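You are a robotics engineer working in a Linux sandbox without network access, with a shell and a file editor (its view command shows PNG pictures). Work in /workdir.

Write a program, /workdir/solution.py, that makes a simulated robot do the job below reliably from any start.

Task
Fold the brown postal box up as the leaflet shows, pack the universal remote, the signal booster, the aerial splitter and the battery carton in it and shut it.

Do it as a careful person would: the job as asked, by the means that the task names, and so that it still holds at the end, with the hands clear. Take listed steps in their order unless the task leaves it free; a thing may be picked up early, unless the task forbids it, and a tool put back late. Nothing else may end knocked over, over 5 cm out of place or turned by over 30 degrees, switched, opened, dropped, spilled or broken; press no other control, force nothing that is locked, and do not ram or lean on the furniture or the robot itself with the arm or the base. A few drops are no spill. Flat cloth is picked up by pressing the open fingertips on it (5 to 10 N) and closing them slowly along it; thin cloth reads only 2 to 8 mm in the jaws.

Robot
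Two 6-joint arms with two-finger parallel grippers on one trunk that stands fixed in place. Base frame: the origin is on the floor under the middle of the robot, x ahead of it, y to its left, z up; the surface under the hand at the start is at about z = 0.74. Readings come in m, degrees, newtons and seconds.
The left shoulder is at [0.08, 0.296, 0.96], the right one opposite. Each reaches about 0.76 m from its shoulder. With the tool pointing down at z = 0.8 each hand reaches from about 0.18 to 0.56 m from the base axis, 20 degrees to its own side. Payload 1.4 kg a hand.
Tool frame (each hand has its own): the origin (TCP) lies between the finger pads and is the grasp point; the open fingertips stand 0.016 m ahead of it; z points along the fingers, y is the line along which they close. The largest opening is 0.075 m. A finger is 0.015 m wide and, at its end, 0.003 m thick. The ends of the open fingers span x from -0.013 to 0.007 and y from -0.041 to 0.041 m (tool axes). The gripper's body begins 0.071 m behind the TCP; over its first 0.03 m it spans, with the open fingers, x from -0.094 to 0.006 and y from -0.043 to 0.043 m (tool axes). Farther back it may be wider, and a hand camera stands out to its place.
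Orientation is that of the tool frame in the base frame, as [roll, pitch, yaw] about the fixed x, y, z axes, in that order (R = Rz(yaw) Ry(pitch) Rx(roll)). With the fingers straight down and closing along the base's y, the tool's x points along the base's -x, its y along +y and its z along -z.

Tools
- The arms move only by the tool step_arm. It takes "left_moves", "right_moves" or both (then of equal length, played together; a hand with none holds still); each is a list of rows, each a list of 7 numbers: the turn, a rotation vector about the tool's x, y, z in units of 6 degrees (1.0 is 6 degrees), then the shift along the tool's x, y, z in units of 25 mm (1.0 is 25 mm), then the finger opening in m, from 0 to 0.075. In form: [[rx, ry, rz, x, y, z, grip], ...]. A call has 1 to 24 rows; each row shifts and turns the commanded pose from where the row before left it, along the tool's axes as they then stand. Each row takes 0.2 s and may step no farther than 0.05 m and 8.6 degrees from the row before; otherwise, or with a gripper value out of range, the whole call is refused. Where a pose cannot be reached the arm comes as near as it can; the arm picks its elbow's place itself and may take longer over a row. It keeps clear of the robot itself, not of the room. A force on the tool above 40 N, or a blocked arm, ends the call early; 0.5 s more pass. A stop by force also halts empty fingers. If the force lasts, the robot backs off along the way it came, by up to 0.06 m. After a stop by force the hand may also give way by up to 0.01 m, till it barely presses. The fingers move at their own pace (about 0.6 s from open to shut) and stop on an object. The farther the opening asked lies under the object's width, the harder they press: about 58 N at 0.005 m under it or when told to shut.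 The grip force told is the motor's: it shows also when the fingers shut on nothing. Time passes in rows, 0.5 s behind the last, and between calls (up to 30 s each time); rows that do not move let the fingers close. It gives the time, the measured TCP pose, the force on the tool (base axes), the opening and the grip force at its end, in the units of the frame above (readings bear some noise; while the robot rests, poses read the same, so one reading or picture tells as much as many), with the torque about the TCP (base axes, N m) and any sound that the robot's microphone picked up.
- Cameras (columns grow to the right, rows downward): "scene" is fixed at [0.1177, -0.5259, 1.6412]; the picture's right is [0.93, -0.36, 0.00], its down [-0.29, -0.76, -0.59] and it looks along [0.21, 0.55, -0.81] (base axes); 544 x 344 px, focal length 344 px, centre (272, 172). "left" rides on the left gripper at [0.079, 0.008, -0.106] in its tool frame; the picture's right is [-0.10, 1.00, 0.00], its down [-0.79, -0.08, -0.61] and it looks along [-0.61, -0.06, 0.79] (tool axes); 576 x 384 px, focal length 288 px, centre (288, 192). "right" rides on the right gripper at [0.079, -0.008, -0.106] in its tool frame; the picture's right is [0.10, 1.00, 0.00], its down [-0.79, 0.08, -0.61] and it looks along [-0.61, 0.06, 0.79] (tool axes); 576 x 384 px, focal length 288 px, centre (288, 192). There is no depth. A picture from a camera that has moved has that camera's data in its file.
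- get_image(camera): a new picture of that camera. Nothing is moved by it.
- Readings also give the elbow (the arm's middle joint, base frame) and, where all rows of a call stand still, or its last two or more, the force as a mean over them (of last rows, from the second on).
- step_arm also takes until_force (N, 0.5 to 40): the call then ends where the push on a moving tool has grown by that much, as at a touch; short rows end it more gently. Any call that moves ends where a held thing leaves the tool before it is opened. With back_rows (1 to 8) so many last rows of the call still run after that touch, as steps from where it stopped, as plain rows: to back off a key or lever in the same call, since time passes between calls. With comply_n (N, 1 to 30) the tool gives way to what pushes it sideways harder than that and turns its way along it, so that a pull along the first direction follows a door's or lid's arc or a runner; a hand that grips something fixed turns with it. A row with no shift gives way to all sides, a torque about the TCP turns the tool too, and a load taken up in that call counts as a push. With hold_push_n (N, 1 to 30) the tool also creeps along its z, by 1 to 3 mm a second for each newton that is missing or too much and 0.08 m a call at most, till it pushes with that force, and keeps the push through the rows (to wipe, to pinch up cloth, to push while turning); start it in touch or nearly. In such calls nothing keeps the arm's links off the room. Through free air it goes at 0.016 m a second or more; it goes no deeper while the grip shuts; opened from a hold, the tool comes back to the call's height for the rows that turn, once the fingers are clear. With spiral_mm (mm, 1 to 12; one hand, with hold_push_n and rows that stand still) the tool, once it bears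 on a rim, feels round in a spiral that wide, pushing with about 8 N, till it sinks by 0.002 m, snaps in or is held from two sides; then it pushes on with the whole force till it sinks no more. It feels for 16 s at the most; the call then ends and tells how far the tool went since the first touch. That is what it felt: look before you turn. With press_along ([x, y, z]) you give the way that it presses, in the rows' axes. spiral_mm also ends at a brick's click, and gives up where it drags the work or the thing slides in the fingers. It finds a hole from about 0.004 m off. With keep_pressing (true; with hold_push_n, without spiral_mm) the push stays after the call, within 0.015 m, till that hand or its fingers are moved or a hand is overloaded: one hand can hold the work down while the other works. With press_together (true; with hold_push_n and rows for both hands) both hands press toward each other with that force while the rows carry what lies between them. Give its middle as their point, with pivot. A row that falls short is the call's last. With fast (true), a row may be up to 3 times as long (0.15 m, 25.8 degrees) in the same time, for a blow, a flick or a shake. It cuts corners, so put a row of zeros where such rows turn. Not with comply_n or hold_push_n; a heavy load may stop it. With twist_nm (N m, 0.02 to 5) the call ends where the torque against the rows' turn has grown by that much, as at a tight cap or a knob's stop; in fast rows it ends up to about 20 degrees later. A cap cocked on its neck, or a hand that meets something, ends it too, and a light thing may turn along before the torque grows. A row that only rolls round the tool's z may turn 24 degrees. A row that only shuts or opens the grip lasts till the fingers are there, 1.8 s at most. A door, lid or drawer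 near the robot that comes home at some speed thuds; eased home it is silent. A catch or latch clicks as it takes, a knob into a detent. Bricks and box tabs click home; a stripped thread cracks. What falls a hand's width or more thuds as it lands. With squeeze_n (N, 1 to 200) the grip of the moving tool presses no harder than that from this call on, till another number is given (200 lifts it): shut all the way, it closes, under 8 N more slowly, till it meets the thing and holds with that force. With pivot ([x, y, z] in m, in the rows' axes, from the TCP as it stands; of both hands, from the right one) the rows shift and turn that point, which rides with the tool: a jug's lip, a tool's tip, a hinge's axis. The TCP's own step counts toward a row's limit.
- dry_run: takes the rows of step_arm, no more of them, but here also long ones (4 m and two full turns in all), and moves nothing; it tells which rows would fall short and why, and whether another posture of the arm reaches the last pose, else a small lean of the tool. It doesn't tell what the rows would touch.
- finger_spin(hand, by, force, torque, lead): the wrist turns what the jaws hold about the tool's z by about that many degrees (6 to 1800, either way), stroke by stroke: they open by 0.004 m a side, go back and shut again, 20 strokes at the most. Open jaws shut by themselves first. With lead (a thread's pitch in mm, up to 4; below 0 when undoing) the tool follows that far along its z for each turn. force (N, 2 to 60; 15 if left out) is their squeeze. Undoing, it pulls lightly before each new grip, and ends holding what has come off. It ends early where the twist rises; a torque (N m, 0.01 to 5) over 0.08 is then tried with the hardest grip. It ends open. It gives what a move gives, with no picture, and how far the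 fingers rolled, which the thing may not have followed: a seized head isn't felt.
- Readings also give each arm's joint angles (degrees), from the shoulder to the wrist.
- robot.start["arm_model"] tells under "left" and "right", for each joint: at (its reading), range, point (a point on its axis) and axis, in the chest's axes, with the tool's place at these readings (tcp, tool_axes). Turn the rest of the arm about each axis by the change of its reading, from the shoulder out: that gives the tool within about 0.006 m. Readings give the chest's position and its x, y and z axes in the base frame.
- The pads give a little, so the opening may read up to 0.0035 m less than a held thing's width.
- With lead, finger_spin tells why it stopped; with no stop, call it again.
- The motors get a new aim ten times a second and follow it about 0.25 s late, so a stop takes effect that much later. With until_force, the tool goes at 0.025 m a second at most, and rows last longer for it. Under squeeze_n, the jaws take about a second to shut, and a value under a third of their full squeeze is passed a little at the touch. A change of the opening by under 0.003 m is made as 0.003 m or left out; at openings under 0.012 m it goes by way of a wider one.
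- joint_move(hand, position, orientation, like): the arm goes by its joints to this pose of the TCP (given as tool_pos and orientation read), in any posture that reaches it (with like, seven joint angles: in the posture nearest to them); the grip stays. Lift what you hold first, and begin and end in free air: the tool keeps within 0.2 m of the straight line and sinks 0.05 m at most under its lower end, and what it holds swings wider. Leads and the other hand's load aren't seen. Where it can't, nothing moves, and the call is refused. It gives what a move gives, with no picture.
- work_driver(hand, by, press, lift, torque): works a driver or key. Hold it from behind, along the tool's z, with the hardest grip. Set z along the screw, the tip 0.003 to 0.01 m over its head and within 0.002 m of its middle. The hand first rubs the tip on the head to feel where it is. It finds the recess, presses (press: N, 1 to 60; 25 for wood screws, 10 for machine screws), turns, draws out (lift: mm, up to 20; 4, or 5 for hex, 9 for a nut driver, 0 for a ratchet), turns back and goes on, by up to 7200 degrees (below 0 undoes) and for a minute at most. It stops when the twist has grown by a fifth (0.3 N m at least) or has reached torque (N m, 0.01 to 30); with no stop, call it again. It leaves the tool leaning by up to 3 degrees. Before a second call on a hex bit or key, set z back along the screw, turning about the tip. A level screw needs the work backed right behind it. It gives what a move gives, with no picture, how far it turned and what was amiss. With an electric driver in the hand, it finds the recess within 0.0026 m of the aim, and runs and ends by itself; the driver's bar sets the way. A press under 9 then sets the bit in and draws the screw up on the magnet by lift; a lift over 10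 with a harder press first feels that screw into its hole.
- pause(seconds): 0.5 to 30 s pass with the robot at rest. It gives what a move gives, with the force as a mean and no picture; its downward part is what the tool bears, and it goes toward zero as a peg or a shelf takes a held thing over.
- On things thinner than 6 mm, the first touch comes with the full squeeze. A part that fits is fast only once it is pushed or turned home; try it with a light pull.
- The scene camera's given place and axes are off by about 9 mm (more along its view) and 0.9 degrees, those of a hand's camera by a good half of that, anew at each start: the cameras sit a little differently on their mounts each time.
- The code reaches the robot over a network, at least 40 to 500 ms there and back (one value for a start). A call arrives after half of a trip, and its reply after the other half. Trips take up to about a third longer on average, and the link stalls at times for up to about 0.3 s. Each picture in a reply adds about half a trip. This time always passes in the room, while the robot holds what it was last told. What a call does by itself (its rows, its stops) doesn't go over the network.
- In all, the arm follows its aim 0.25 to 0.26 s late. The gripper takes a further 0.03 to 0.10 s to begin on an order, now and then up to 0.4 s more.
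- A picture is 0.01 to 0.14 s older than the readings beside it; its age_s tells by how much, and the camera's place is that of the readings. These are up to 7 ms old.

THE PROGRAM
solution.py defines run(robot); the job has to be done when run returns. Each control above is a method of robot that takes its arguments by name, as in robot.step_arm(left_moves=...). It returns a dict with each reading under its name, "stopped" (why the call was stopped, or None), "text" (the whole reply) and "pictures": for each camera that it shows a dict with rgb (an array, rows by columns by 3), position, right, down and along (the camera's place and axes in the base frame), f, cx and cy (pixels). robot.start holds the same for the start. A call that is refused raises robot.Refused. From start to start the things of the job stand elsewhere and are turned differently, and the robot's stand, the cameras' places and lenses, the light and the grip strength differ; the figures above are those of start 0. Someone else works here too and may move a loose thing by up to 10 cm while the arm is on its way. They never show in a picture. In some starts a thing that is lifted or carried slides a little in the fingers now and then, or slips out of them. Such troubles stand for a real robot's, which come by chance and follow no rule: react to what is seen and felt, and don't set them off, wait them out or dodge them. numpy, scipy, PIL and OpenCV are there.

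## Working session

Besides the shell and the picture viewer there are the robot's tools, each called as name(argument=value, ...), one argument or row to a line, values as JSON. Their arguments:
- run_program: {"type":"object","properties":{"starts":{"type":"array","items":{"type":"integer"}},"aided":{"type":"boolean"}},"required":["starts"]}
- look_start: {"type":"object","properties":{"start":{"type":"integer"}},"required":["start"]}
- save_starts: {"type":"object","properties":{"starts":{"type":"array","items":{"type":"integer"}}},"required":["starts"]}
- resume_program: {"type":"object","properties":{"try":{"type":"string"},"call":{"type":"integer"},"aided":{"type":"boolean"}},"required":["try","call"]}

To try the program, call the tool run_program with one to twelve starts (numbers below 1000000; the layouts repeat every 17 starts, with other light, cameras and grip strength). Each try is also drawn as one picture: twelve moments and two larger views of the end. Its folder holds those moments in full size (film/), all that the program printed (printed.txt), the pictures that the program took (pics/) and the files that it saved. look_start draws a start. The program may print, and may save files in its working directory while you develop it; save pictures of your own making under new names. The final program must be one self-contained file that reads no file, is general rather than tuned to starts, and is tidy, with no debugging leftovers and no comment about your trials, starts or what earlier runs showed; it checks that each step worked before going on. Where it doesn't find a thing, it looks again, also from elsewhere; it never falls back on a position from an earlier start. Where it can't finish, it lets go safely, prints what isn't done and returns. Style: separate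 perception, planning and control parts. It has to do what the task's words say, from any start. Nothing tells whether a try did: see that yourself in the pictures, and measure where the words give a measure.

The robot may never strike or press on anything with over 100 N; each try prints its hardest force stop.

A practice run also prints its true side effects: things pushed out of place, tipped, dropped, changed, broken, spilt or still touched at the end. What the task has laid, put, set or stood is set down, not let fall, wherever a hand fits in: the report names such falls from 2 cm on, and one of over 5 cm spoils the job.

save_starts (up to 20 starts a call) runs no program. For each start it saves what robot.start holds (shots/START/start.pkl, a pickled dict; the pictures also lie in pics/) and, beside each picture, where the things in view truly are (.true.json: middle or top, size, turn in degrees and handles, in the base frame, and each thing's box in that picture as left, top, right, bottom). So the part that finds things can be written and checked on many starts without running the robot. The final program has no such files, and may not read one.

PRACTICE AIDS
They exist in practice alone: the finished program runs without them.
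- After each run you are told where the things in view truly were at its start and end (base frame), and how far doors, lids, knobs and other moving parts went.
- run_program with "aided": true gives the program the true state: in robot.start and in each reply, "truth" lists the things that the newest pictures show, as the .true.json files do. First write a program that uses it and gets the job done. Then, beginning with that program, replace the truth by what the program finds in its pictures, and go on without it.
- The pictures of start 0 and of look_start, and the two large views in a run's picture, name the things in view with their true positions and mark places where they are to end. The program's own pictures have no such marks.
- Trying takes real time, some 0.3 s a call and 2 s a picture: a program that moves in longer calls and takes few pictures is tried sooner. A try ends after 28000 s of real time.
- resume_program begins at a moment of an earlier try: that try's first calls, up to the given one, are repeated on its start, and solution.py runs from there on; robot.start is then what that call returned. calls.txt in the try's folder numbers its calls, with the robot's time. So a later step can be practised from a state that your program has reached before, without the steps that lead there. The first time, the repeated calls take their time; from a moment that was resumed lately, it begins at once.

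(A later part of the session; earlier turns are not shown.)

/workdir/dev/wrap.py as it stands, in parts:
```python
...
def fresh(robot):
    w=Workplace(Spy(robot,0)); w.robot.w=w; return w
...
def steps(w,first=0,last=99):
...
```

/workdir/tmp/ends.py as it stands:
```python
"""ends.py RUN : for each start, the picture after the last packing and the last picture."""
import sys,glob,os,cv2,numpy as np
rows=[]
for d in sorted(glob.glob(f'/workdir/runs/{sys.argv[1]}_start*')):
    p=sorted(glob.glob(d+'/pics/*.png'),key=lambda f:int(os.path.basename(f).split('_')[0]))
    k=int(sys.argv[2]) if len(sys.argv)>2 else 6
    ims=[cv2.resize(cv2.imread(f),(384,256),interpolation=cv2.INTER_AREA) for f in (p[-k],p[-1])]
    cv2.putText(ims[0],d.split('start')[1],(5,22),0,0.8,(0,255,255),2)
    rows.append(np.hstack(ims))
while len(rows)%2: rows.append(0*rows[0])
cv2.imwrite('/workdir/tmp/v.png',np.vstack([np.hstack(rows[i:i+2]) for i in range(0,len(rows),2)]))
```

run_program(
  starts=[210,211,212,213,214,215,216,217,218,219],
)

```text
start 210: the program ran to its end; ended at 928 s after 494 calls; force stops 0; side effects: none; picture: runs/107_start210/film.png
truly, at the start (base frame, m): brown postal box middle [0.461, 0.094, 0.741], turned 163.0 degrees; brown postal box inside top [0.46, 0.092, 0.743], turned 163.0 degrees; signal booster middle [0.4, -0.317, 0.751], turned -91.0 degrees; aerial splitter middle [0.292, -0.272, 0.748], turned -33.0 degrees; battery carton middle [0.551, 0.384, 0.748], turned 138.0 degrees; brown postal box right lid wing middle [0.289, -0.074, 0.741], turned to 0.0 degrees (shut 90.0, open 0.0); brown postal box right back ear middle [0.309, 0.029, 0.741], turned to 0.0 degrees (shut 90.0, open 0.0); brown postal box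 lid middle [0.401, -0.105, 0.741], turned to 0.0 degrees (shut 90.0, open 0.0); brown postal box right front ear middle [0.371, 0.233, 0.741], turned to -0.0 degrees (shut 90.0, open 0.0); brown postal box back wall middle [0.43, -0.008, 0.741], turned to -0.0 degrees (shut 90.0, open 0.0); brown postal box lid flap middle [0.373, -0.197, 0.741], turned to 0.0 degrees (shut 90.0, open 0.0); brown postal box right side middle [0.34, 0.13, 0.741], turned to 0.0 degrees (shut 90.0, open 0.0); brown postal box wall top middle [0.499, 0.222, 0.741], turned to -0.0 degrees (shut 90.0, open 0.0); brown postal box front wall middle [0.491, 0.196, 0.741], turned to -0.0 degrees (shut 90.0, open 0.0); brown postal box inner wall middle [0.507, 0.249, 0.741], turned to -0.0 degrees (shut 90.0, open 0.0); brown postal box left lid wing middle [0.511, -0.141, 0.741], turned to 0.0 degrees (shut 90.0, open 0.0)
truly, at the end (base frame, m): brown postal box middle [0.396, 0.056, 0.741], turned 180.0 degrees; universal remote middle [0.396, 0.086, 0.752], turned 90.0 degrees; brown postal box inside top [0.396, 0.054, 0.743], turned 180.0 degrees; battery carton middle [0.375, 0.025, 0.751], turned 180.0 degrees; brown postal box wall top middle [0.396, 0.134, 0.791], turned to 86.6 degrees (shut 90.0, open 0.0); brown postal box front wall middle [0.396, 0.137, 0.766], turned to 89.4 degrees (shut 90.0, open 0.0); brown postal box inner wall middle [0.396, 0.13, 0.767], turned to 92.6 degrees (shut 90.0, open 0.0); brown postal box lid flap middle [0.396, 0.126, 0.767], turned to 87.9 degrees (shut 90.0, open 0.0); brown postal box right side middle [0.294, 0.056, 0.766], turned to 89.3 degrees (shut 90.0, open 0.0); brown postal box right lid wing middle [0.299, 0.053, 0.77], turned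 to 90.7 degrees (shut 90.0, open 0.0); brown postal box lid middle [0.396, 0.05, 0.789], turned to 92.1 degrees (shut 90.0, open 0.0); brown postal box back wall middle [0.395, -0.027, 0.766], turned to 89.0 degrees (shut 90.0, open 0.0); brown postal box left side middle [0.497, 0.055, 0.766], turned to 89.3 degrees (shut 90.0, open 0.0)
truly, parts that move: brown postal box right lid wing turns from 90 (shut) to 0 (open) degrees: 0 at the start, 0 to 165.9 on the way, 90.7 at the end; brown postal box right back ear turns from 90 (shut) to 0 (open) degrees: 0 at the start, -70.3 to 161.3 on the way, 89.5 at the end; brown postal box lid turns from 90 (shut) to 0 (open) degrees: 0 at the start, 0 to 92.1 on the way, 92.1 at the end; brown postal box right front ear turns from 90 (shut) to 0 (open) degrees: -0 at the start, -70.4 to 139.7 on the way, 89.6 at the end; brown postal box back wall turns from 90 (shut) to 0 (open) degrees: -0 at the start, -0.7 to 90.5 on the way, 89 at the end; brown postal box lid flap turns from 90 (shut) to 0 (open) degrees: 0 at the start, 0 to 124.5 on the way, 87.9 at the end; brown postal box right side turns from 90 (shut) to 0 (open) degrees: 0 at the start, 0 to 158.4 on the way, 89.3 at the end; brown postal box wall top turns from 90 (shut) to 0 (open) degrees: -0 at the start, -0 to 86.7 on the way, 86.6 at the end
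The box is folded, packed and shut.

start 211: the program ran to its end; ended at 883 s after 507 calls; force stops 0; side effects: none; picture: runs/107_start211/film.png
truly, at the start (base frame, m): brown postal box middle [0.467, -0.047, 0.741], turned -179.0 degrees; universal remote middle [0.653, 0.247, 0.749], turned -47.0 degrees; brown postal box inside top [0.467, -0.048, 0.743], turned -179.0 degrees; signal booster middle [0.535, -0.536, 0.751], turned 4.0 degrees; aerial splitter middle [0.481, -0.442, 0.748], turned 26.0 degrees; battery carton middle [0.398, 0.268, 0.748], turned 91.0 degrees; brown postal box right lid wing middle [0.354, -0.259, 0.741], turned to 0.0 degrees (shut 90.0, open 0.0); brown postal box right back ear middle [0.342, -0.154, 0.741], turned to 0.0 degrees (shut 90.0, open 0.0); brown postal box lid middle [0.47, -0.254, 0.741], turned to 0.0 degrees (shut 90.0, open 0.0); brown postal box right front ear middle [0.339, 0.059, 0.741], turned to -0.0 degrees (shut 90.0, open 0.0); brown postal box lid flap middle [0.471, -0.35, 0.741], turned to 0.0 degrees (shut 90.0, open 0.0); brown postal box back wall middle [0.468, -0.153, 0.741], turned to -0.0 degrees (shut 90.0, open 0.0); brown postal box right side middle [0.34, -0.048, 0.741], turned to 0.0 degrees (shut 90.0, open 0.0); brown postal box front wall middle [0.465, 0.06, 0.741], turned to -0.0 degrees (shut 90.0, open 0.0); brown postal box wall top middle [0.465, 0.087, 0.741], turned to -0.0 degrees (shut 90.0, open 0.0); brown postal box left lid wing middle [0.585, -0.255, 0.741], turned to 0.0 degrees (shut 90.0, open 0.0)
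truly, at the end (base frame, m): brown postal box middle [0.406, 0.006, 0.742], turned 178.0 degrees; universal remote middle [0.653, 0.247, 0.749], turned -47.0 degrees; brown postal box inside top [0.406, 0.004, 0.743], turned 178.0 degrees; signal booster middle [0.535, -0.536, 0.751], turned 4.0 degrees; aerial splitter middle [0.481, -0.442, 0.748], turned 26.0 degrees; battery carton middle [0.404, 0.299, 0.748], turned 180.0 degrees; brown postal box lid flap middle [0.395, -0.298, 0.742], turned to 0.0 degrees (shut 90.0, open 0.0); brown postal box right lid wing middle [0.283, -0.2, 0.742], turned to 0.1 degrees (shut 90.0, open 0.0); brown postal box lid middle [0.399, -0.202, 0.741], turned to -0.0 degrees (shut 90.0, open 0.0); brown postal box wall top middle [0.411, 0.117, 0.784], turned to 43.3 degrees (shut 90.0, open 0.0); brown postal box right front ear middle [0.337, 0.088, 0.767], turned to 86.5 degrees (shut 90.0, open 0.0); brown postal box inner wall middle [0.41, 0.094, 0.793], turned to 69.0 degrees (shut 90.0, open 0.0); brown postal box left lid wing middle [0.515, -0.209, 0.742], turned to 0.1 degrees (shut 90.0, open 0.0); brown postal box right back ear middle [0.329, -0.071, 0.766], turned to 87.1 degrees (shut 90.0, open 0.0); brown postal box front wall middle [0.41, 0.102, 0.761], turned to 51.9 degrees (shut 90.0, open 0.0); brown postal box back wall middle [0.403, -0.101, 0.742], turned to 0.0 degrees (shut 90.0, open 0.0)
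truly, parts that move: brown postal box right lid wing turns from 90 (shut) to 0 (open) degrees: 0 at the start, 0 to 0.1 on the way, 0.1 at the end; brown postal box right back ear turns from 90 (shut) to 0 (open) degrees: 0 at the start, -70 to 162.1 on the way, 87.1 at the end; brown postal box lid turns from 90 (shut) to 0 (open) degrees: 0 at the start, 0 to 0 on the way, -0 at the end; brown postal box right front ear turns from 90 (shut) to 0 (open) degrees: -0 at the start, -70 to 153.4 on the way, 86.5 at the end; brown postal box lid flap turns from 90 (shut) to 0 (open) degrees: 0 at the start, 0 to 0.1 on the way, 0 at the end; brown postal box back wall turns from 90 (shut) to 0 (open) degrees: -0 at the start, -0.2 to -0 on the way, 0 at the end; brown postal box right side turns from 90 (shut) to 0 (open) degrees: 0 at the start, 0 to 158.3 on the way, 88.9 at the end; brown postal box front wall turns from 90 (shut) to 0 (open) degrees: -0 at the start, -0.1 to 91 on the way, 51.9 at the end
folding and locking the front wall: the tabs of the front wall do not click home
folding and locking the front wall: the tabs of the front wall do not click home
folding and locking the front wall: the tabs of the front wall do not click home
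folding and locking the front wall: the tabs of the front wall do not click home
folding and locking the front wall: the tabs of the front wall do not click home
Not done: folding and locking the front wall; folding the lid's near wing; folding the lid's far wing; folding the lid's flap; packing the universal remote; packing the battery carton; packing the signal booster; packing the aerial splitter; shutting the lid

start 212: the program ran to its end; ended at 880 s after 493 calls; force stops 0; side effects: none; picture: runs/107_start212/film.png
truly, at the start (base frame, m): brown postal box middle [0.484, -0.038, 0.741], turned 166.0 degrees; universal remote middle [0.585, 0.243, 0.749], turned -122.0 degrees; brown postal box inside top [0.484, -0.04, 0.743], turned 166.0 degrees; signal booster middle [0.361, -0.453, 0.751], turned -3.0 degrees; aerial splitter middle [0.636, -0.262, 0.748], turned -102.0 degrees; battery carton middle [0.351, 0.227, 0.748], turned 82.0 degrees; brown postal box right front ear middle [0.389, 0.097, 0.741], turned to -0.0 degrees (shut 90.0, open 0.0); brown postal box right side middle [0.362, -0.007, 0.741], turned to 0.0 degrees (shut 90.0, open 0.0); brown postal box right lid wing middle [0.32, -0.213, 0.741], turned to 0.0 degrees (shut 90.0, open 0.0); brown postal box right back ear middle [0.336, -0.109, 0.741], turned to 0.0 degrees (shut 90.0, open 0.0); brown postal box front wall middle [0.511, 0.065, 0.741], turned to -0.0 degrees (shut 90.0, open 0.0); brown postal box wall top middle [0.518, 0.092, 0.741], turned to -0.0 degrees (shut 90.0, open 0.0); brown postal box inner wall middle [0.524, 0.119, 0.741], turned to -0.0 degrees (shut 90.0, open 0.0); brown postal box lid middle [0.433, -0.239, 0.741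], turned to 0.0 degrees (shut 90.0, open 0.0); brown postal box back wall middle [0.458, -0.141, 0.741], turned to -0.0 degrees (shut 90.0, open 0.0); brown postal box lid flap middle [0.409, -0.332, 0.741], turned to 0.0 degrees (shut 90.0, open 0.0)
truly, at the end (base frame, m): brown postal box middle [0.384, 0.037, 0.741], turned -179.0 degrees; universal remote middle [0.387, 0.068, 0.752], turned -90.0 degrees; brown postal box wall top middle [0.383, 0.115, 0.79], turned to 90.7 degrees (shut 90.0, open 0.0); brown postal box front wall middle [0.383, 0.118, 0.766], turned to 89.4 degrees (shut 90.0, open 0.0); brown postal box lid flap middle [0.383, 0.107, 0.769], turned to 86.8 degrees (shut 90.0, open 0.0); brown postal box back wall middle [0.385, -0.046, 0.766], turned to 87.7 degrees (shut 90.0, open 0.0); brown postal box lid middle [0.384, 0.03, 0.79], turned to 92.9 degrees (shut 90.0, open 0.0); brown postal box left side middle [0.486, 0.038, 0.766], turned to 89.3 degrees (shut 90.0, open 0.0)
truly, parts that move: brown postal box right front ear turns from 90 (shut) to 0 (open) degrees: -0 at the start, -68.2 to 158.8 on the way, 89.6 at the end; brown postal box right side turns from 90 (shut) to 0 (open) degrees: 0 at the start, 0 to 157.7 on the way, 89.9 at the end; brown postal box right lid wing turns from 90 (shut) to 0 (open) degrees: 0 at the start, 0 to 167.6 on the way, 90.3 at the end; brown postal box right back ear turns from 90 (shut) to 0 (open) degrees: 0 at the start, -68.1 to 163.7 on the way, 89.5 at the end; brown postal box front wall turns from 90 (shut) to 0 (open) degrees: -0 at the start, -0.1 to 90.5 on the way, 89.4 at the end; brown postal box wall top turns from 90 (shut) to 0 (open) degrees: -0 at the start, -0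 to 98.1 on the way, 90.7 at the end; brown postal box inner wall turns from 90 (shut) to 0 (open) degrees: -0 at the start, -0 to 106.9 on the way, 88.5 at the end; brown postal box lid turns from 90 (shut) to 0 (open) degrees: 0 at the start, 0 to 92.9 on the way, 92.9 at the end
The box is folded, packed and shut.

start 213: the program ran to its end; ended at 852 s after 501 calls; force stops 0; side effects: none; picture: runs/107_start213/film.png
truly, at the start (base frame, m): brown postal box middle [0.499, 0.039, 0.741], turned 167.0 degrees; universal remote middle [0.713, 0.33, 0.749], turned 151.0 degrees; brown postal box inside top [0.499, 0.038, 0.743], turned 167.0 degrees; signal booster middle [0.583, -0.364, 0.751], turned 38.0 degrees; aerial splitter middle [0.352, -0.393, 0.748], turned 171.0 degrees; battery carton middle [0.468, 0.328, 0.748], turned -60.0 degrees; brown postal box right lid wing middle [0.337, -0.138, 0.741], turned to 0.0 degrees (shut 90.0, open 0.0); brown postal box right back ear middle [0.352, -0.034, 0.741], turned to 0.0 degrees (shut 90.0, open 0.0); brown postal box lid middle [0.451, -0.162, 0.741], turned to 0.0 degrees (shut 90.0, open 0.0); brown postal box right side middle [0.376, 0.069, 0.741], turned to 0.0 degrees (shut 90.0, open 0.0); brown postal box back wall middle [0.474, -0.064, 0.741], turned to -0.0 degrees (shut 90.0, open 0.0); brown postal box right front ear middle [0.401, 0.173, 0.741], turned to -0.0 degrees (shut 90.0, open 0.0); brown postal box lid flap middle [0.428, -0.256, 0.741], turned to 0.0 degrees (shut 90.0, open 0.0); brown postal box front wall middle [0.524, 0.143, 0.741], turned to -0.0 degrees (shut 90.0, open 0.0); brown postal box wall top middle [0.53, 0.17, 0.741],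 turned to -0.0 degrees (shut 90.0, open 0.0); brown postal box left lid wing middle [0.563, -0.192, 0.741], turned to 0.0 degrees (shut 90.0, open 0.0)
truly, at the end (base frame, m): brown postal box middle [0.382, 0.04, 0.741], turned 179.0 degrees; universal remote middle [0.384, 0.07, 0.752], turned 90.0 degrees; brown postal box inside top [0.382, 0.038, 0.743], turned 179.0 degrees; battery carton middle [0.363, 0.011, 0.751], turned -2.0 degrees; brown postal box wall top middle [0.383, 0.118, 0.791], turned to 88.3 degrees (shut 90.0, open 0.0); brown postal box front wall middle [0.383, 0.122, 0.766], turned to 89.4 degrees (shut 90.0, open 0.0); brown postal box lid flap middle [0.383, 0.11, 0.767], turned to 86.4 degrees (shut 90.0, open 0.0); brown postal box right side middle [0.28, 0.042, 0.766], turned to 89.4 degrees (shut 90.0, open 0.0); brown postal box right lid wing middle [0.285, 0.038, 0.77], turned to 90.2 degrees (shut 90.0, open 0.0); brown postal box back wall middle [0.38, -0.043, 0.766], turned to 87.8 degrees (shut 90.0, open 0.0); brown postal box lid middle [0.382, 0.033, 0.789], turned to 93.4 degrees (shut 90.0, open 0.0); brown postal box left side middle [0.484, 0.038, 0.766], turned to 89.4 degrees (shut 90.0, open 0.0)
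truly, parts that move: brown postal box right lid wing turns from 90 (shut) to 0 (open) degrees: 0 at the start, 0 to 163.8 on the way, 90.2 at the end; brown postal box right back ear turns from 90 (shut) to 0 (open) degrees: 0 at the start, -71.5 to 163.7 on the way, 89.8 at the end; brown postal box lid turns from 90 (shut) to 0 (open) degrees: 0 at the start, 0 to 93.4 on the way, 93.4 at the end; brown postal box right side turns from 90 (shut) to 0 (open) degrees: 0 at the start, 0 to 158.8 on the way, 89.4 at the end; brown postal box back wall turns from 90 (shut) to 0 (open) degrees: -0 at the start, -0.1 to 90.5 on the way, 87.8 at the end; brown postal box right front ear turns from 90 (shut) to 0 (open) degrees: -0 at the start, -71.6 to 148.6 on the way, 89.6 at the end; brown postal box lid flap turns from 90 (shut) to 0 (open) degrees: 0 at the start, 0 to 120.2 on the way, 86.4 at the end; brown postal box front wall turns from 90 (shut) to 0 (open) degrees: -0 at the start, -0.1 to 91.2 on the way, 89.4 at the end
packing the signal booster: the signal booster slipped out of the fingers
The box is folded, packed and shut.

start 214: the program ran to its end; ended at 832 s after 501 calls; force stops 0; side effects: none; picture: runs/107_start214/film.png
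truly, at the start (base frame, m): brown postal box middle [0.477, 0.044, 0.741], turned -22.0 degrees; universal remote middle [0.414, 0.37, 0.749], turned 121.0 degrees; brown postal box inside top [0.478, 0.046, 0.743], turned -22.0 degrees; aerial splitter middle [0.345, -0.188, 0.748], turned -57.0 degrees; battery carton middle [0.513, 0.482, 0.748], turned -163.0 degrees; brown postal box left lid wing middle [0.446, 0.282, 0.741], turned to 0.0 degrees (shut 90.0, open 0.0); brown postal box left back ear middle [0.398, 0.189, 0.741], turned to 0.0 degrees (shut 90.0, open 0.0); brown postal box left front ear middle [0.32, -0.01, 0.741], turned to -0.0 degrees (shut 90.0, open 0.0); brown postal box left side middle [0.36, 0.09, 0.741], turned to 0.0 degrees (shut 90.0, open 0.0); brown postal box lid middle [0.553, 0.237, 0.741], turned to 0.0 degrees (shut 90.0, open 0.0); brown postal box back wall middle [0.516, 0.143, 0.741], turned to -0.0 degrees (shut 90.0, open 0.0); brown postal box inner wall middle [0.418, -0.106, 0.741], turned to -0.0 degrees (shut 90.0, open 0.0); brown postal box wall top middle [0.428, -0.081, 0.741], turned to -0.0 degrees (shut 90.0, open 0.0); brown postal box front wall middle [0.438, -0.055, 0.741], turned to -0.0 degrees (shut 90.0, open 0.0); brown postal box lid flap middle [0.588, 0.327, 0.741], turned to 0.0 degrees (shut 90.0, open 0.0); brown postal box right lid wing middle [0.662, 0.197, 0.741], turned to 0.0 degrees (shut 90.0, open 0.0)
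truly, at the end (base frame, m): brown postal box wall top middle [0.406, -0.121, 0.79], turned to 90.9 degrees (shut 90.0, open 0.0); brown postal box front wall middle [0.406, -0.124, 0.766], turned to 89.4 degrees (shut 90.0, open 0.0); brown postal box inner wall middle [0.406, -0.117, 0.766], turned to 88.3 degrees (shut 90.0, open 0.0); brown postal box lid flap middle [0.406, -0.112, 0.766], turned to 85.7 degrees (shut 90.0, open 0.0); brown postal box back wall middle [0.412, 0.04, 0.766], turned to 87.6 degrees (shut 90.0, open 0.0); brown postal box left side middle [0.308, -0.038, 0.766], turned to 90.0 degrees (shut 90.0, open 0.0); brown postal box left lid wing middle [0.313, -0.034, 0.769], turned to 91.1 degrees (shut 90.0, open 0.0); brown postal box lid middle [0.409, -0.035, 0.788], turned to 94.0 degrees (shut 90.0, open 0.0); brown postal box right side middle [0.511, -0.046, 0.766], turned to 89.5 degrees (shut 90.0, open 0.0)
truly, parts that move: brown postal box left lid wing turns from 90 (shut) to 0 (open) degrees: 0 at the start, 0 to 166.6 on the way, 91.1 at the end; brown postal box left back ear turns from 90 (shut) to 0 (open) degrees: 0 at the start, -67.7 to 160.8 on the way, 89.4 at the end; brown postal box left front ear turns from 90 (shut) to 0 (open) degrees: -0 at the start, -67.8 to 153.6 on the way, 89.6 at the end; brown postal box left side turns from 90 (shut) to 0 (open) degrees: 0 at the start, 0 to 157.7 on the way, 90 at the end; brown postal box lid turns from 90 (shut) to 0 (open) degrees: 0 at the start, 0 to 94 on the way, 94 at the end; brown postal box back wall turns from 90 (shut) to 0 (open) degrees: -0 at the start, -0 to 90.5 on the way, 87.6 at the end; brown postal box inner wall turns from 90 (shut) to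 0 (open) degrees: -0 at the start, -0 to 110.5 on the way, 88.3 at the end; brown postal box wall top turns from 90 (shut) to 0 (open) degrees: -0 at the start, -0 to 97 on the way, 90.9 at the end
The box is folded, packed and shut.

start 215: the program ran to its end; ended at 811 s after 488 calls; force stops 0; side effects: none; picture: runs/107_start215/film.png
truly, at the start (base frame, m): brown postal box middle [0.387, -0.045, 0.741], turned 169.0 degrees; universal remote middle [0.417, 0.315, 0.749], turned 64.0 degrees; brown postal box inside top [0.387, -0.047, 0.743], turned 169.0 degrees; signal booster middle [0.233, -0.449, 0.751], turned -36.0 degrees; aerial splitter middle [0.513, -0.398, 0.748], turned 40.0 degrees; battery carton middle [0.239, 0.331, 0.748], turned 75.0 degrees; brown postal box back wall middle [0.367, -0.15, 0.741], turned to -0.0 degrees (shut 90.0, open 0.0); brown postal box right front ear middle [0.284, 0.084, 0.741], turned to -0.0 degrees (shut 90.0, open 0.0); brown postal box lid middle [0.348, -0.249, 0.741], turned to 0.0 degrees (shut 90.0, open 0.0); brown postal box wall top middle [0.412, 0.086, 0.741], turned to -0.0 degrees (shut 90.0, open 0.0); brown postal box front wall middle [0.407, 0.059, 0.741], turned to -0.0 degrees (shut 90.0, open 0.0); brown postal box inner wall middle [0.418, 0.113, 0.741], turned to -0.0 degrees (shut 90.0, open 0.0); brown postal box right back ear middle [0.244, -0.126, 0.741], turned to 0.0 degrees (shut 90.0, open 0.0); brown postal box right lid wing middle [0.234, -0.23, 0.741], turned to 0.0 degrees (shut 90.0, open 0.0); brown postal box right side middle [0.263, -0.022, 0.741], turned to 0.0 degrees (shut 90.0, open 0.0); brown postal box left back ear middle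 [0.491, -0.173, 0.741], turned to 0.0 degrees (shut 90.0, open 0.0)
truly, at the end (base frame, m): brown postal box middle [0.408, 0.029, 0.741], turned 180.0 degrees; universal remote middle [0.415, 0.059, 0.752], turned 89.0 degrees; brown postal box wall top middle [0.409, 0.107, 0.791], turned to 89.9 degrees (shut 90.0, open 0.0); brown postal box front wall middle [0.409, 0.111, 0.766], turned to 89.4 degrees (shut 90.0, open 0.0); brown postal box lid flap middle [0.409, 0.099, 0.768], turned to 87.0 degrees (shut 90.0, open 0.0); brown postal box back wall middle [0.408, -0.054, 0.766], turned to 88.0 degrees (shut 90.0, open 0.0); brown postal box right side middle [0.307, 0.029, 0.766], turned to 89.8 degrees (shut 90.0, open 0.0); brown postal box lid middle [0.408, 0.022, 0.789], turned to 92.8 degrees (shut 90.0, open 0.0); brown postal box left side middle [0.51, 0.029, 0.766], turned to 89.3 degrees (shut 90.0, open 0.0)
truly, parts that move: brown postal box back wall turns from 90 (shut) to 0 (open) degrees: -0 at the start, -0.1 to 90.5 on the way, 88 at the end; brown postal box right front ear turns from 90 (shut) to 0 (open) degrees: -0 at the start, -69.6 to 153.9 on the way, 89.6 at the end; brown postal box lid turns from 90 (shut) to 0 (open) degrees: 0 at the start, -0.1 to 92.8 on the way, 92.8 at the end; brown postal box wall top turns from 90 (shut) to 0 (open) degrees: -0 at the start, -0 to 96.3 on the way, 89.9 at the end; brown postal box front wall turns from 90 (shut) to 0 (open) degrees: -0 at the start, -0.1 to 91.1 on the way, 89.4 at the end; brown postal box inner wall turns from 90 (shut) to 0 (open) degrees: -0 at the start, -0.7 to 109.8 on the way, 89.2 at the end; brown postal box right back ear turns from 90 (shut) to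 0 (open) degrees: 0 at the start, -69.5 to 162.3 on the way, 89.5 at the end; brown postal box right lid wing turns from 90 (shut) to 0 (open) degrees: 0 at the start, 0 to 164.6 on the way, 90.3 at the end
The box is folded, packed and shut.

start 216: the program ran to its end; ended at 896 s after 468 calls; force stops 0; side effects: none; picture: runs/107_start216/film.png
truly, at the start (base frame, m): brown postal box middle [0.376, -0.057, 0.741], turned 168.0 degrees; universal remote middle [0.489, 0.348, 0.749], turned -30.0 degrees; brown postal box inside top [0.376, -0.059, 0.743], turned 168.0 degrees; signal booster middle [0.447, -0.497, 0.751], turned 140.0 degrees; aerial splitter middle [0.31, -0.442, 0.748], turned 18.0 degrees; brown postal box right front ear middle [0.275, 0.074, 0.741], turned to -0.0 degrees (shut 90.0, open 0.0); brown postal box right side middle [0.253, -0.031, 0.741], turned to 0.0 degrees (shut 90.0, open 0.0); brown postal box lid middle [0.334, -0.26, 0.741], turned to 0.0 degrees (shut 90.0, open 0.0); brown postal box back wall middle [0.354, -0.161, 0.741], turned to -0.0 degrees (shut 90.0, open 0.0); brown postal box right lid wing middle [0.22, -0.239, 0.741], turned to 0.0 degrees (shut 90.0, open 0.0); brown postal box front wall middle [0.398, 0.047, 0.741], turned to -0.0 degrees (shut 90.0, open 0.0); brown postal box lid flap middle [0.314, -0.354, 0.741], turned to 0.0 degrees (shut 90.0, open 0.0); brown postal box wall top middle [0.404, 0.074, 0.741], turned to -0.0 degrees (shut 90.0, open 0.0); brown postal box right back ear middle [0.231, -0.135, 0.741], turned to 0.0 degrees (shut 90.0, open 0.0); brown postal box inner wall middle [0.409, 0.101, 0.741], turned to -0.0 degrees (shut 90.0,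 open 0.0); brown postal box left lid wing middle [0.447, -0.287, 0.741], turned to 0.0 degrees (shut 90.0, open 0.0)
truly, at the end (base frame, m): brown postal box middle [0.419, 0.035, 0.741], turned -179.0 degrees; universal remote middle [0.424, 0.068, 0.752], turned -90.0 degrees; brown postal box inside top [0.419, 0.034, 0.743], turned -179.0 degrees; signal booster middle [0.461, 0.008, 0.754], turned 92.0 degrees; aerial splitter middle [0.358, 0.014, 0.751], turned 89.0 degrees; battery carton middle [0.401, 0.008, 0.751], turned 1.0 degrees; brown postal box wall top middle [0.418, 0.114, 0.791], turned to 90.2 degrees (shut 90.0, open 0.0); brown postal box front wall middle [0.418, 0.117, 0.766], turned to 89.4 degrees (shut 90.0, open 0.0); brown postal box inner wall middle [0.418, 0.11, 0.766], turned to 89.0 degrees (shut 90.0, open 0.0); brown postal box lid flap middle [0.418, 0.106, 0.767], turned to 86.8 degrees (shut 90.0, open 0.0); brown postal box back wall middle [0.42, -0.047, 0.766], turned to 88.1 degrees (shut 90.0, open 0.0); brown postal box right side middle [0.318, 0.034, 0.766], turned to 90.2 degrees (shut 90.0, open 0.0); brown postal box lid middle [0.419, 0.029, 0.789], turned to 93.0 degrees (shut 90.0, open 0.0); brown postal box left side middle [0.521, 0.037, 0.766], turned to 89.4 degrees (shut 90.0, open 0.0)
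truly, parts that move: brown postal box right front ear turns from 90 (shut) to 0 (open) degrees: -0 at the start, -70.1 to 147.8 on the way, 89.6 at the end; brown postal box right side turns from 90 (shut) to 0 (open) degrees: 0 at the start, 0 to 158.3 on the way, 90.2 at the end; brown postal box lid turns from 90 (shut) to 0 (open) degrees: 0 at the start, 0 to 93 on the way, 93 at the end; brown postal box back wall turns from 90 (shut) to 0 (open) degrees: -0 at the start, -0 to 90.5 on the way, 88.1 at the end; brown postal box right lid wing turns from 90 (shut) to 0 (open) degrees: 0 at the start, 0 to 165.6 on the way, 91.7 at the end; brown postal box front wall turns from 90 (shut) to 0 (open) degrees: -0 at the start, -0.1 to 91.2 on the way, 89.4 at the end; brown postal box lid flap turns from 90 (shut) to 0 (open) degrees: 0 at the start, 0 to 124.4 on the way, 86.8 at the end; brown postal box wall top turns from 90 (shut) to 0 (open) degrees: -0 at the start, -0 to 96.8 on the way, 90.2 at the end
The box is folded, packed and shut.

start 217: the program ran to its end; ended at 836 s after 470 calls; force stops 0; side effects: none; picture: runs/107_start217/film.png
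truly, at the start (base frame, m): brown postal box middle [0.487, 0.007, 0.741], turned -171.0 degrees; universal remote middle [0.593, 0.29, 0.749], turned 134.0 degrees; brown postal box inside top [0.487, 0.005, 0.743], turned -171.0 degrees; signal booster middle [0.435, -0.37, 0.751], turned -108.0 degrees; aerial splitter middle [0.392, -0.464, 0.748], turned 79.0 degrees; battery carton middle [0.455, 0.29, 0.748], turned -10.0 degrees; brown postal box right back ear middle [0.378, -0.117, 0.741], turned to 0.0 degrees (shut 90.0, open 0.0); brown postal box right lid wing middle [0.404, -0.219, 0.741], turned to 0.0 degrees (shut 90.0, open 0.0); brown postal box right side middle [0.362, -0.012, 0.741], turned to 0.0 degrees (shut 90.0, open 0.0); brown postal box back wall middle [0.503, -0.098, 0.741], turned to -0.0 degrees (shut 90.0, open 0.0); brown postal box lid middle [0.518, -0.198, 0.741], turned to 0.0 degrees (shut 90.0, open 0.0); brown postal box right front ear middle [0.346, 0.094, 0.741], turned to -0.0 degrees (shut 90.0, open 0.0); brown postal box lid flap middle [0.532, -0.294, 0.741], turned to 0.0 degrees (shut 90.0, open 0.0); brown postal box left lid wing middle [0.633, -0.184, 0.741], turned to 0.0 degrees (shut 90.0, open 0.0); brown postal box front wall middle [0.471, 0.112, 0.741], turned to -0.0 degrees (shut 90.0, open 0.0); brown postal box wall top middle [0.467, 0.139, 0.741], turned to -0.0 degrees (shut 90.0, open 0.0)
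truly, at the end (base frame, m): brown postal box middle [0.408, 0.043, 0.741], turned -179.0 degrees; universal remote middle [0.414, 0.073, 0.752], turned 90.0 degrees; brown postal box inside top [0.408, 0.041, 0.743], turned -179.0 degrees; aerial splitter middle [0.35, 0.017, 0.751], turned 90.0 degrees; battery carton middle [0.39, 0.013, 0.751], turned 0.0 degrees; brown postal box wall top middle [0.407, 0.122, 0.79], turned to 90.7 degrees (shut 90.0, open 0.0); brown postal box front wall middle [0.407, 0.125, 0.766], turned to 89.4 degrees (shut 90.0, open 0.0); brown postal box lid flap middle [0.407, 0.113, 0.768], turned to 86.5 degrees (shut 90.0, open 0.0); brown postal box right side middle [0.307, 0.042, 0.766], turned to 90.2 degrees (shut 90.0, open 0.0); brown postal box back wall middle [0.409, -0.04, 0.766], turned to 87.7 degrees (shut 90.0, open 0.0); brown postal box lid middle [0.408, 0.036, 0.789], turned to 93.3 degrees (shut 90.0, open 0.0); brown postal box left side middle [0.51, 0.044, 0.766], turned to 89.4 degrees (shut 90.0, open 0.0)
truly, parts that move: brown postal box right back ear turns from 90 (shut) to 0 (open) degrees: 0 at the start, -69 to 160.5 on the way, 89.5 at the end; brown postal box right lid wing turns from 90 (shut) to 0 (open) degrees: 0 at the start, 0 to 166.9 on the way, 90.3 at the end; brown postal box right side turns from 90 (shut) to 0 (open) degrees: 0 at the start, 0 to 158 on the way, 90.2 at the end; brown postal box back wall turns from 90 (shut) to 0 (open) degrees: -0 at the start, -0 to 90.5 on the way, 87.7 at the end; brown postal box lid turns from 90 (shut) to 0 (open) degrees: 0 at the start, 0 to 93.3 on the way, 93.3 at the end; brown postal box right front ear turns from 90 (shut) to 0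 (open) degrees: -0 at the start, -69.1 to 154.4 on the way, 89.6 at the end; brown postal box lid flap turns from 90 (shut) to 0 (open) degrees: 0 at the start, 0 to 122.9 on the way, 86.5 at the end; brown postal box left lid wing turns from 90 (shut) to 0 (open) degrees: 0 at the start, 0 to 172 on the way, 96.4 at the end
The box is folded, packed and shut.

start 218: the program ran to its end; ended at 794 s after 451 calls; force stops 0; side effects: none; picture: runs/107_start218/film.png
truly, at the start (base frame, m): brown postal box middle [0.422, -0.027, 0.741], turned 158.0 degrees; universal remote middle [0.444, 0.287, 0.749], turned -119.0 degrees; brown postal box inside top [0.421, -0.028, 0.743], turned 158.0 degrees; signal booster middle [0.436, -0.39, 0.751], turned 3.0 degrees; aerial splitter middle [0.388, -0.526, 0.748], turned 155.0 degrees; battery carton middle [0.574, 0.4, 0.748], turned -130.0 degrees; brown postal box back wall middle [0.382, -0.125, 0.741], turned to -0.0 degrees (shut 90.0, open 0.0); brown postal box lid middle [0.343, -0.219, 0.741], turned to -0.0 degrees (shut 90.0, open 0.0); brown postal box right back ear middle [0.265, -0.077, 0.741], turned to 0.0 degrees (shut 90.0, open 0.0); brown postal box right lid wing middle [0.235, -0.178, 0.741], turned to 0.0 degrees (shut 90.0, open 0.0); brown postal box left back ear middle [0.498, -0.172, 0.741], turned to 0.0 degrees (shut 90.0, open 0.0); brown postal box left lid wing middle [0.45, -0.265, 0.741], turned to 0.0 degrees (shut 90.0, open 0.0); brown postal box right side middle [0.305, 0.021, 0.741], turned to 0.0 degrees (shut 90.0, open 0.0); brown postal box lid flap middle [0.307, -0.308, 0.741], turned to 0.0 degrees (shut 90.0, open 0.0); brown postal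 box right front ear middle [0.346, 0.12, 0.741], turned to -0.0 degrees (shut 90.0, open 0.0); brown postal box left side middle [0.539, -0.074, 0.741], turned to 0.0 degrees (shut 90.0, open 0.0)
truly, at the end (base frame, m): brown postal box middle [0.4, 0.017, 0.741], turned -180.0 degrees; universal remote middle [0.405, 0.047, 0.752], turned -90.0 degrees; brown postal box wall top middle [0.4, 0.095, 0.79], turned to 93.7 degrees (shut 90.0, open 0.0); brown postal box front wall middle [0.4, 0.099, 0.766], turned to 89.4 degrees (shut 90.0, open 0.0); brown postal box inner wall middle [0.4, 0.091, 0.766], turned to 85.4 degrees (shut 90.0, open 0.0); brown postal box lid flap middle [0.4, 0.087, 0.767], turned to 85.9 degrees (shut 90.0, open 0.0); brown postal box back wall middle [0.401, -0.066, 0.766], turned to 87.5 degrees (shut 90.0, open 0.0); brown postal box right side middle [0.299, 0.016, 0.766], turned to 90.1 degrees (shut 90.0, open 0.0); brown postal box lid middle [0.4, 0.01, 0.789], turned to 93.8 degrees (shut 90.0, open 0.0); brown postal box left side middle [0.502, 0.017, 0.766], turned to 90.0 degrees (shut 90.0, open 0.0)
truly, parts that move: brown postal box back wall turns from 90 (shut) to 0 (open) degrees: -0 at the start, -0.1 to 90.5 on the way, 87.5 at the end; brown postal box lid turns from 90 (shut) to 0 (open) degrees: -0 at the start, -0 to 93.8 on the way, 93.8 at the end; brown postal box right back ear turns from 90 (shut) to 0 (open) degrees: 0 at the start, -68.8 to 161.7 on the way, 89.4 at the end; brown postal box right lid wing turns from 90 (shut) to 0 (open) degrees: 0 at the start, 0 to 164.5 on the way, 90.3 at the end; brown postal box left back ear turns from 90 (shut) to 0 (open) degrees: 0 at the start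, -71.2 to 164.9 on the way, 89.4 at the end; brown postal box left lid wing turns from 90 (shut) to 0 (open) degrees: 0 at the start, -0.1 to 172 on the way, 96.3 at the end; brown postal box right side turns from 90 (shut) to 0 (open) degrees: 0 at the start, 0 to 158 on the way, 90.1 at the end; brown postal box lid flap turns from 90 (shut) to 0 (open) degrees: 0 at the start, 0 to 121.8 on the way, 85.9 at the end
The box is folded, packed and shut.

start 219: the program ran to its end; ended at 964 s after 466 calls; force stops 0; side effects: none; picture: runs/107_start219/film.png
truly, at the start (base frame, m): brown postal box middle [0.413, 0.113, 0.741], turned 155.0 degrees; universal remote middle [0.285, 0.493, 0.749], turned -180.0 degrees; brown postal box inside top [0.412, 0.111, 0.743], turned 155.0 degrees; signal booster middle [0.303, -0.401, 0.751], turned 35.0 degrees; aerial splitter middle [0.413, -0.323, 0.748], turned -12.0 degrees; battery carton middle [0.234, 0.238, 0.748], turned 162.0 degrees; brown postal box lid middle [0.327, -0.076, 0.741], turned to 0.0 degrees (shut 90.0, open 0.0); brown postal box lid flap middle [0.286, -0.164, 0.741], turned to 0.0 degrees (shut 90.0, open 0.0); brown postal box left lid wing middle [0.431, -0.127, 0.741], turned to 0.0 degrees (shut 90.0, open 0.0); brown postal box right lid wing middle [0.22, -0.03, 0.741], turned to 0.0 degrees (shut 90.0, open 0.0); brown postal box back wall middle [0.369, 0.016, 0.741], turned to -0.0 degrees (shut 90.0, open 0.0); brown postal box right side middle [0.298, 0.165, 0.741], turned to 0.0 degrees (shut 90.0, open 0.0); brown postal box left back ear middle [0.484, -0.036, 0.741], turned to 0.0 degrees (shut 90.0, open 0.0); brown postal box right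 back ear middle [0.255, 0.069, 0.741], turned to 0.0 degrees (shut 90.0, open 0.0); brown postal box right front ear middle [0.343, 0.263, 0.741], turned to -0.0 degrees (shut 90.0, open 0.0); brown postal box front wall middle [0.457, 0.209, 0.741], turned to -0.0 degrees (shut 90.0, open 0.0)
truly, at the end (base frame, m): brown postal box middle [0.41, 0.04, 0.741], turned 175.0 degrees; universal remote middle [0.416, 0.071, 0.752], turned 85.0 degrees; brown postal box inside top [0.41, 0.039, 0.743], turned 175.0 degrees; brown postal box wall top middle [0.417, 0.119, 0.79], turned to 91.5 degrees (shut 90.0, open 0.0); brown postal box front wall middle [0.417, 0.122, 0.766], turned to 89.4 degrees (shut 90.0, open 0.0); brown postal box inner wall middle [0.417, 0.115, 0.766], turned to 87.7 degrees (shut 90.0, open 0.0); brown postal box lid flap middle [0.416, 0.111, 0.764], turned to 86.8 degrees (shut 90.0, open 0.0); brown postal box lid middle [0.409, 0.035, 0.788], turned to 93.2 degrees (shut 90.0, open 0.0); brown postal box back wall middle [0.402, -0.041, 0.766], turned to 89.0 degrees (shut 90.0, open 0.0); brown postal box left side middle [0.511, 0.031, 0.766], turned to 89.5 degrees (shut 90.0, open 0.0)
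truly, parts that move: brown postal box lid turns from 90 (shut) to 0 (open) degrees: 0 at the start, 0 to 93.2 on the way, 93.2 at the end; brown postal box lid flap turns from 90 (shut) to 0 (open) degrees: 0 at the start, 0 to 121.9 on the way, 86.8 at the end; brown postal box left lid wing turns from 90 (shut) to 0 (open) degrees: 0 at the start, 0 to 172 on the way, 96.6 at the end; brown postal box right lid wing turns from 90 (shut) to 0 (open) degrees: 0 at the start, 0 to 165.9 on the way, 90.6 at the end; brown postal box back wall turns from 90 (shut) to 0 (open) degrees: -0 at the start, -0.1 to 90.5 on the way, 89 at the end; brown postal box right side turns from 90 (shut) to 0 (open) degrees: 0 at the start, 0 to 158.8 on the way, 90.4 at the end; brown postal box left back ear turns from 90 (shut) to 0 (open) degrees: 0 at the start, -40.1 to 165.1 on the way, 89.5 at the end; brown postal box right back ear turns from 90 (shut) to 0 (open) degrees: 0 at the start, -71.5 to 161.2 on the way, 90 at the end
The box is folded, packed and shut.
```

```bash
cd /workdir; python tmp/ends.py 107; python -c "
import cv2; im=cv2.imread('/workdir/tmp/v.png'); print(im.shape)"
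```

```text
(1280, 1536, 3)
```

View /workdir/tmp/v.png

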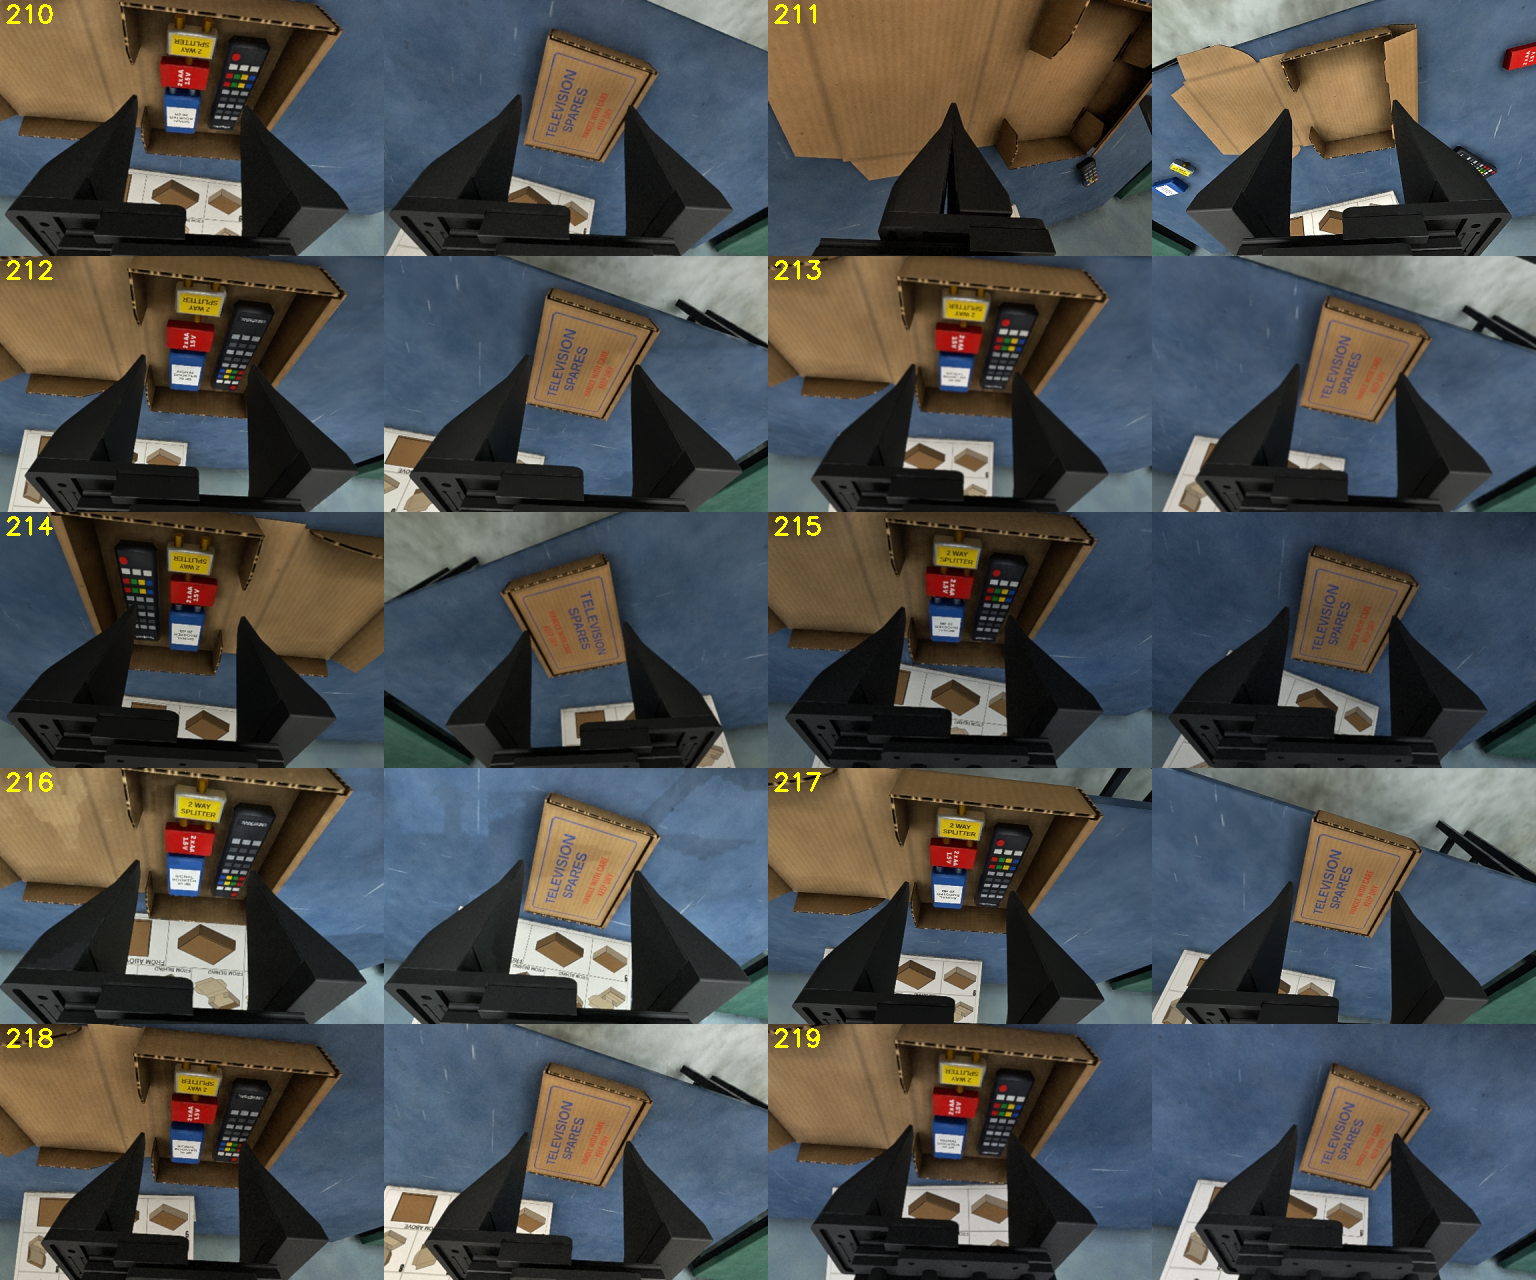

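```bash
cd /workdir && cat > solution.py <<'E'
import sys; sys.path.insert(0,'/workdir/dev')
from wrap import *
def run(robot):
    job.ATTEMPTS=2; TRACE_KEYS[:]=['front','rim','inner']
    w=fresh(robot); steps(w,0,7)
    for k in ('tuck_front','lock_front','feel_wall','force_tabs','roll_front'): TRACE[k]=w.front_hand.name
    steps(w,8,8)
E
grep -n "class Hold" -A38 src/*.py | cut -d- -f3- | cut -c1-130
```

```text
src/folding.py:8:class Hold:
    """A shut hand that presses the box down at a spot while the other one works."""

    def __init__(self, w, arm, spot, tilt=32, push=20):
        self.w, self.arm, self.spot, self.push = w, arm, spot, push
        self.R = tool(EX, EY if arm is w.front_hand else -EY, tilt)

    def at(self, height, push=0.0):
        return self.w.aim(self.spot + vec(z=height), self.R, grip=0, force=vec(z=-push))

    def press(self):
        self.w.move({self.arm: self.at(12)})
        self.w.move({self.arm: [self.at(3), self.at(3, self.push)]}, step=0.006)

    def ease(self):
        self.w.move({self.arm: [self.at(3), self.at(12)]}, step=0.01)

    def __enter__(self):
        self.w.travel({self.arm: self.at(75)})
        self.press()
        return self

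    def __exit__(self, trouble, *_):
        if trouble is None:
            self.ease()
            back = -0.04 * self.at(0).T[:3, 2] * [1, 1, 0]
            self.w.move({self.arm: [self.at(70), Aim(shifted(self.at(100).T, back))]})


def slide_box(w, goal, push=10):
    """Slides the box over the table under one fingertip of each hand."""
    spots = {w.front_hand: (vec(22, -32, 3), tool(EX, EY, 25)), w.lid_hand: (vec(20, 190, 3), tool(EX, -EY, 20))}
    if w.packed:
        spots = {w.front_hand: (vec(20, 105, 3), tool(EX, EY, 22)), w.lid_hand: (vec(20, 245, 3), tool(EX, -EY, 22))}

    def aims(frame, height=0, force=0.0, ahead=None):
        result = {}
        for arm, (spot, R) in spots.items():
            place = apply(frame, (spot + vec(z=height)) * MM)
```

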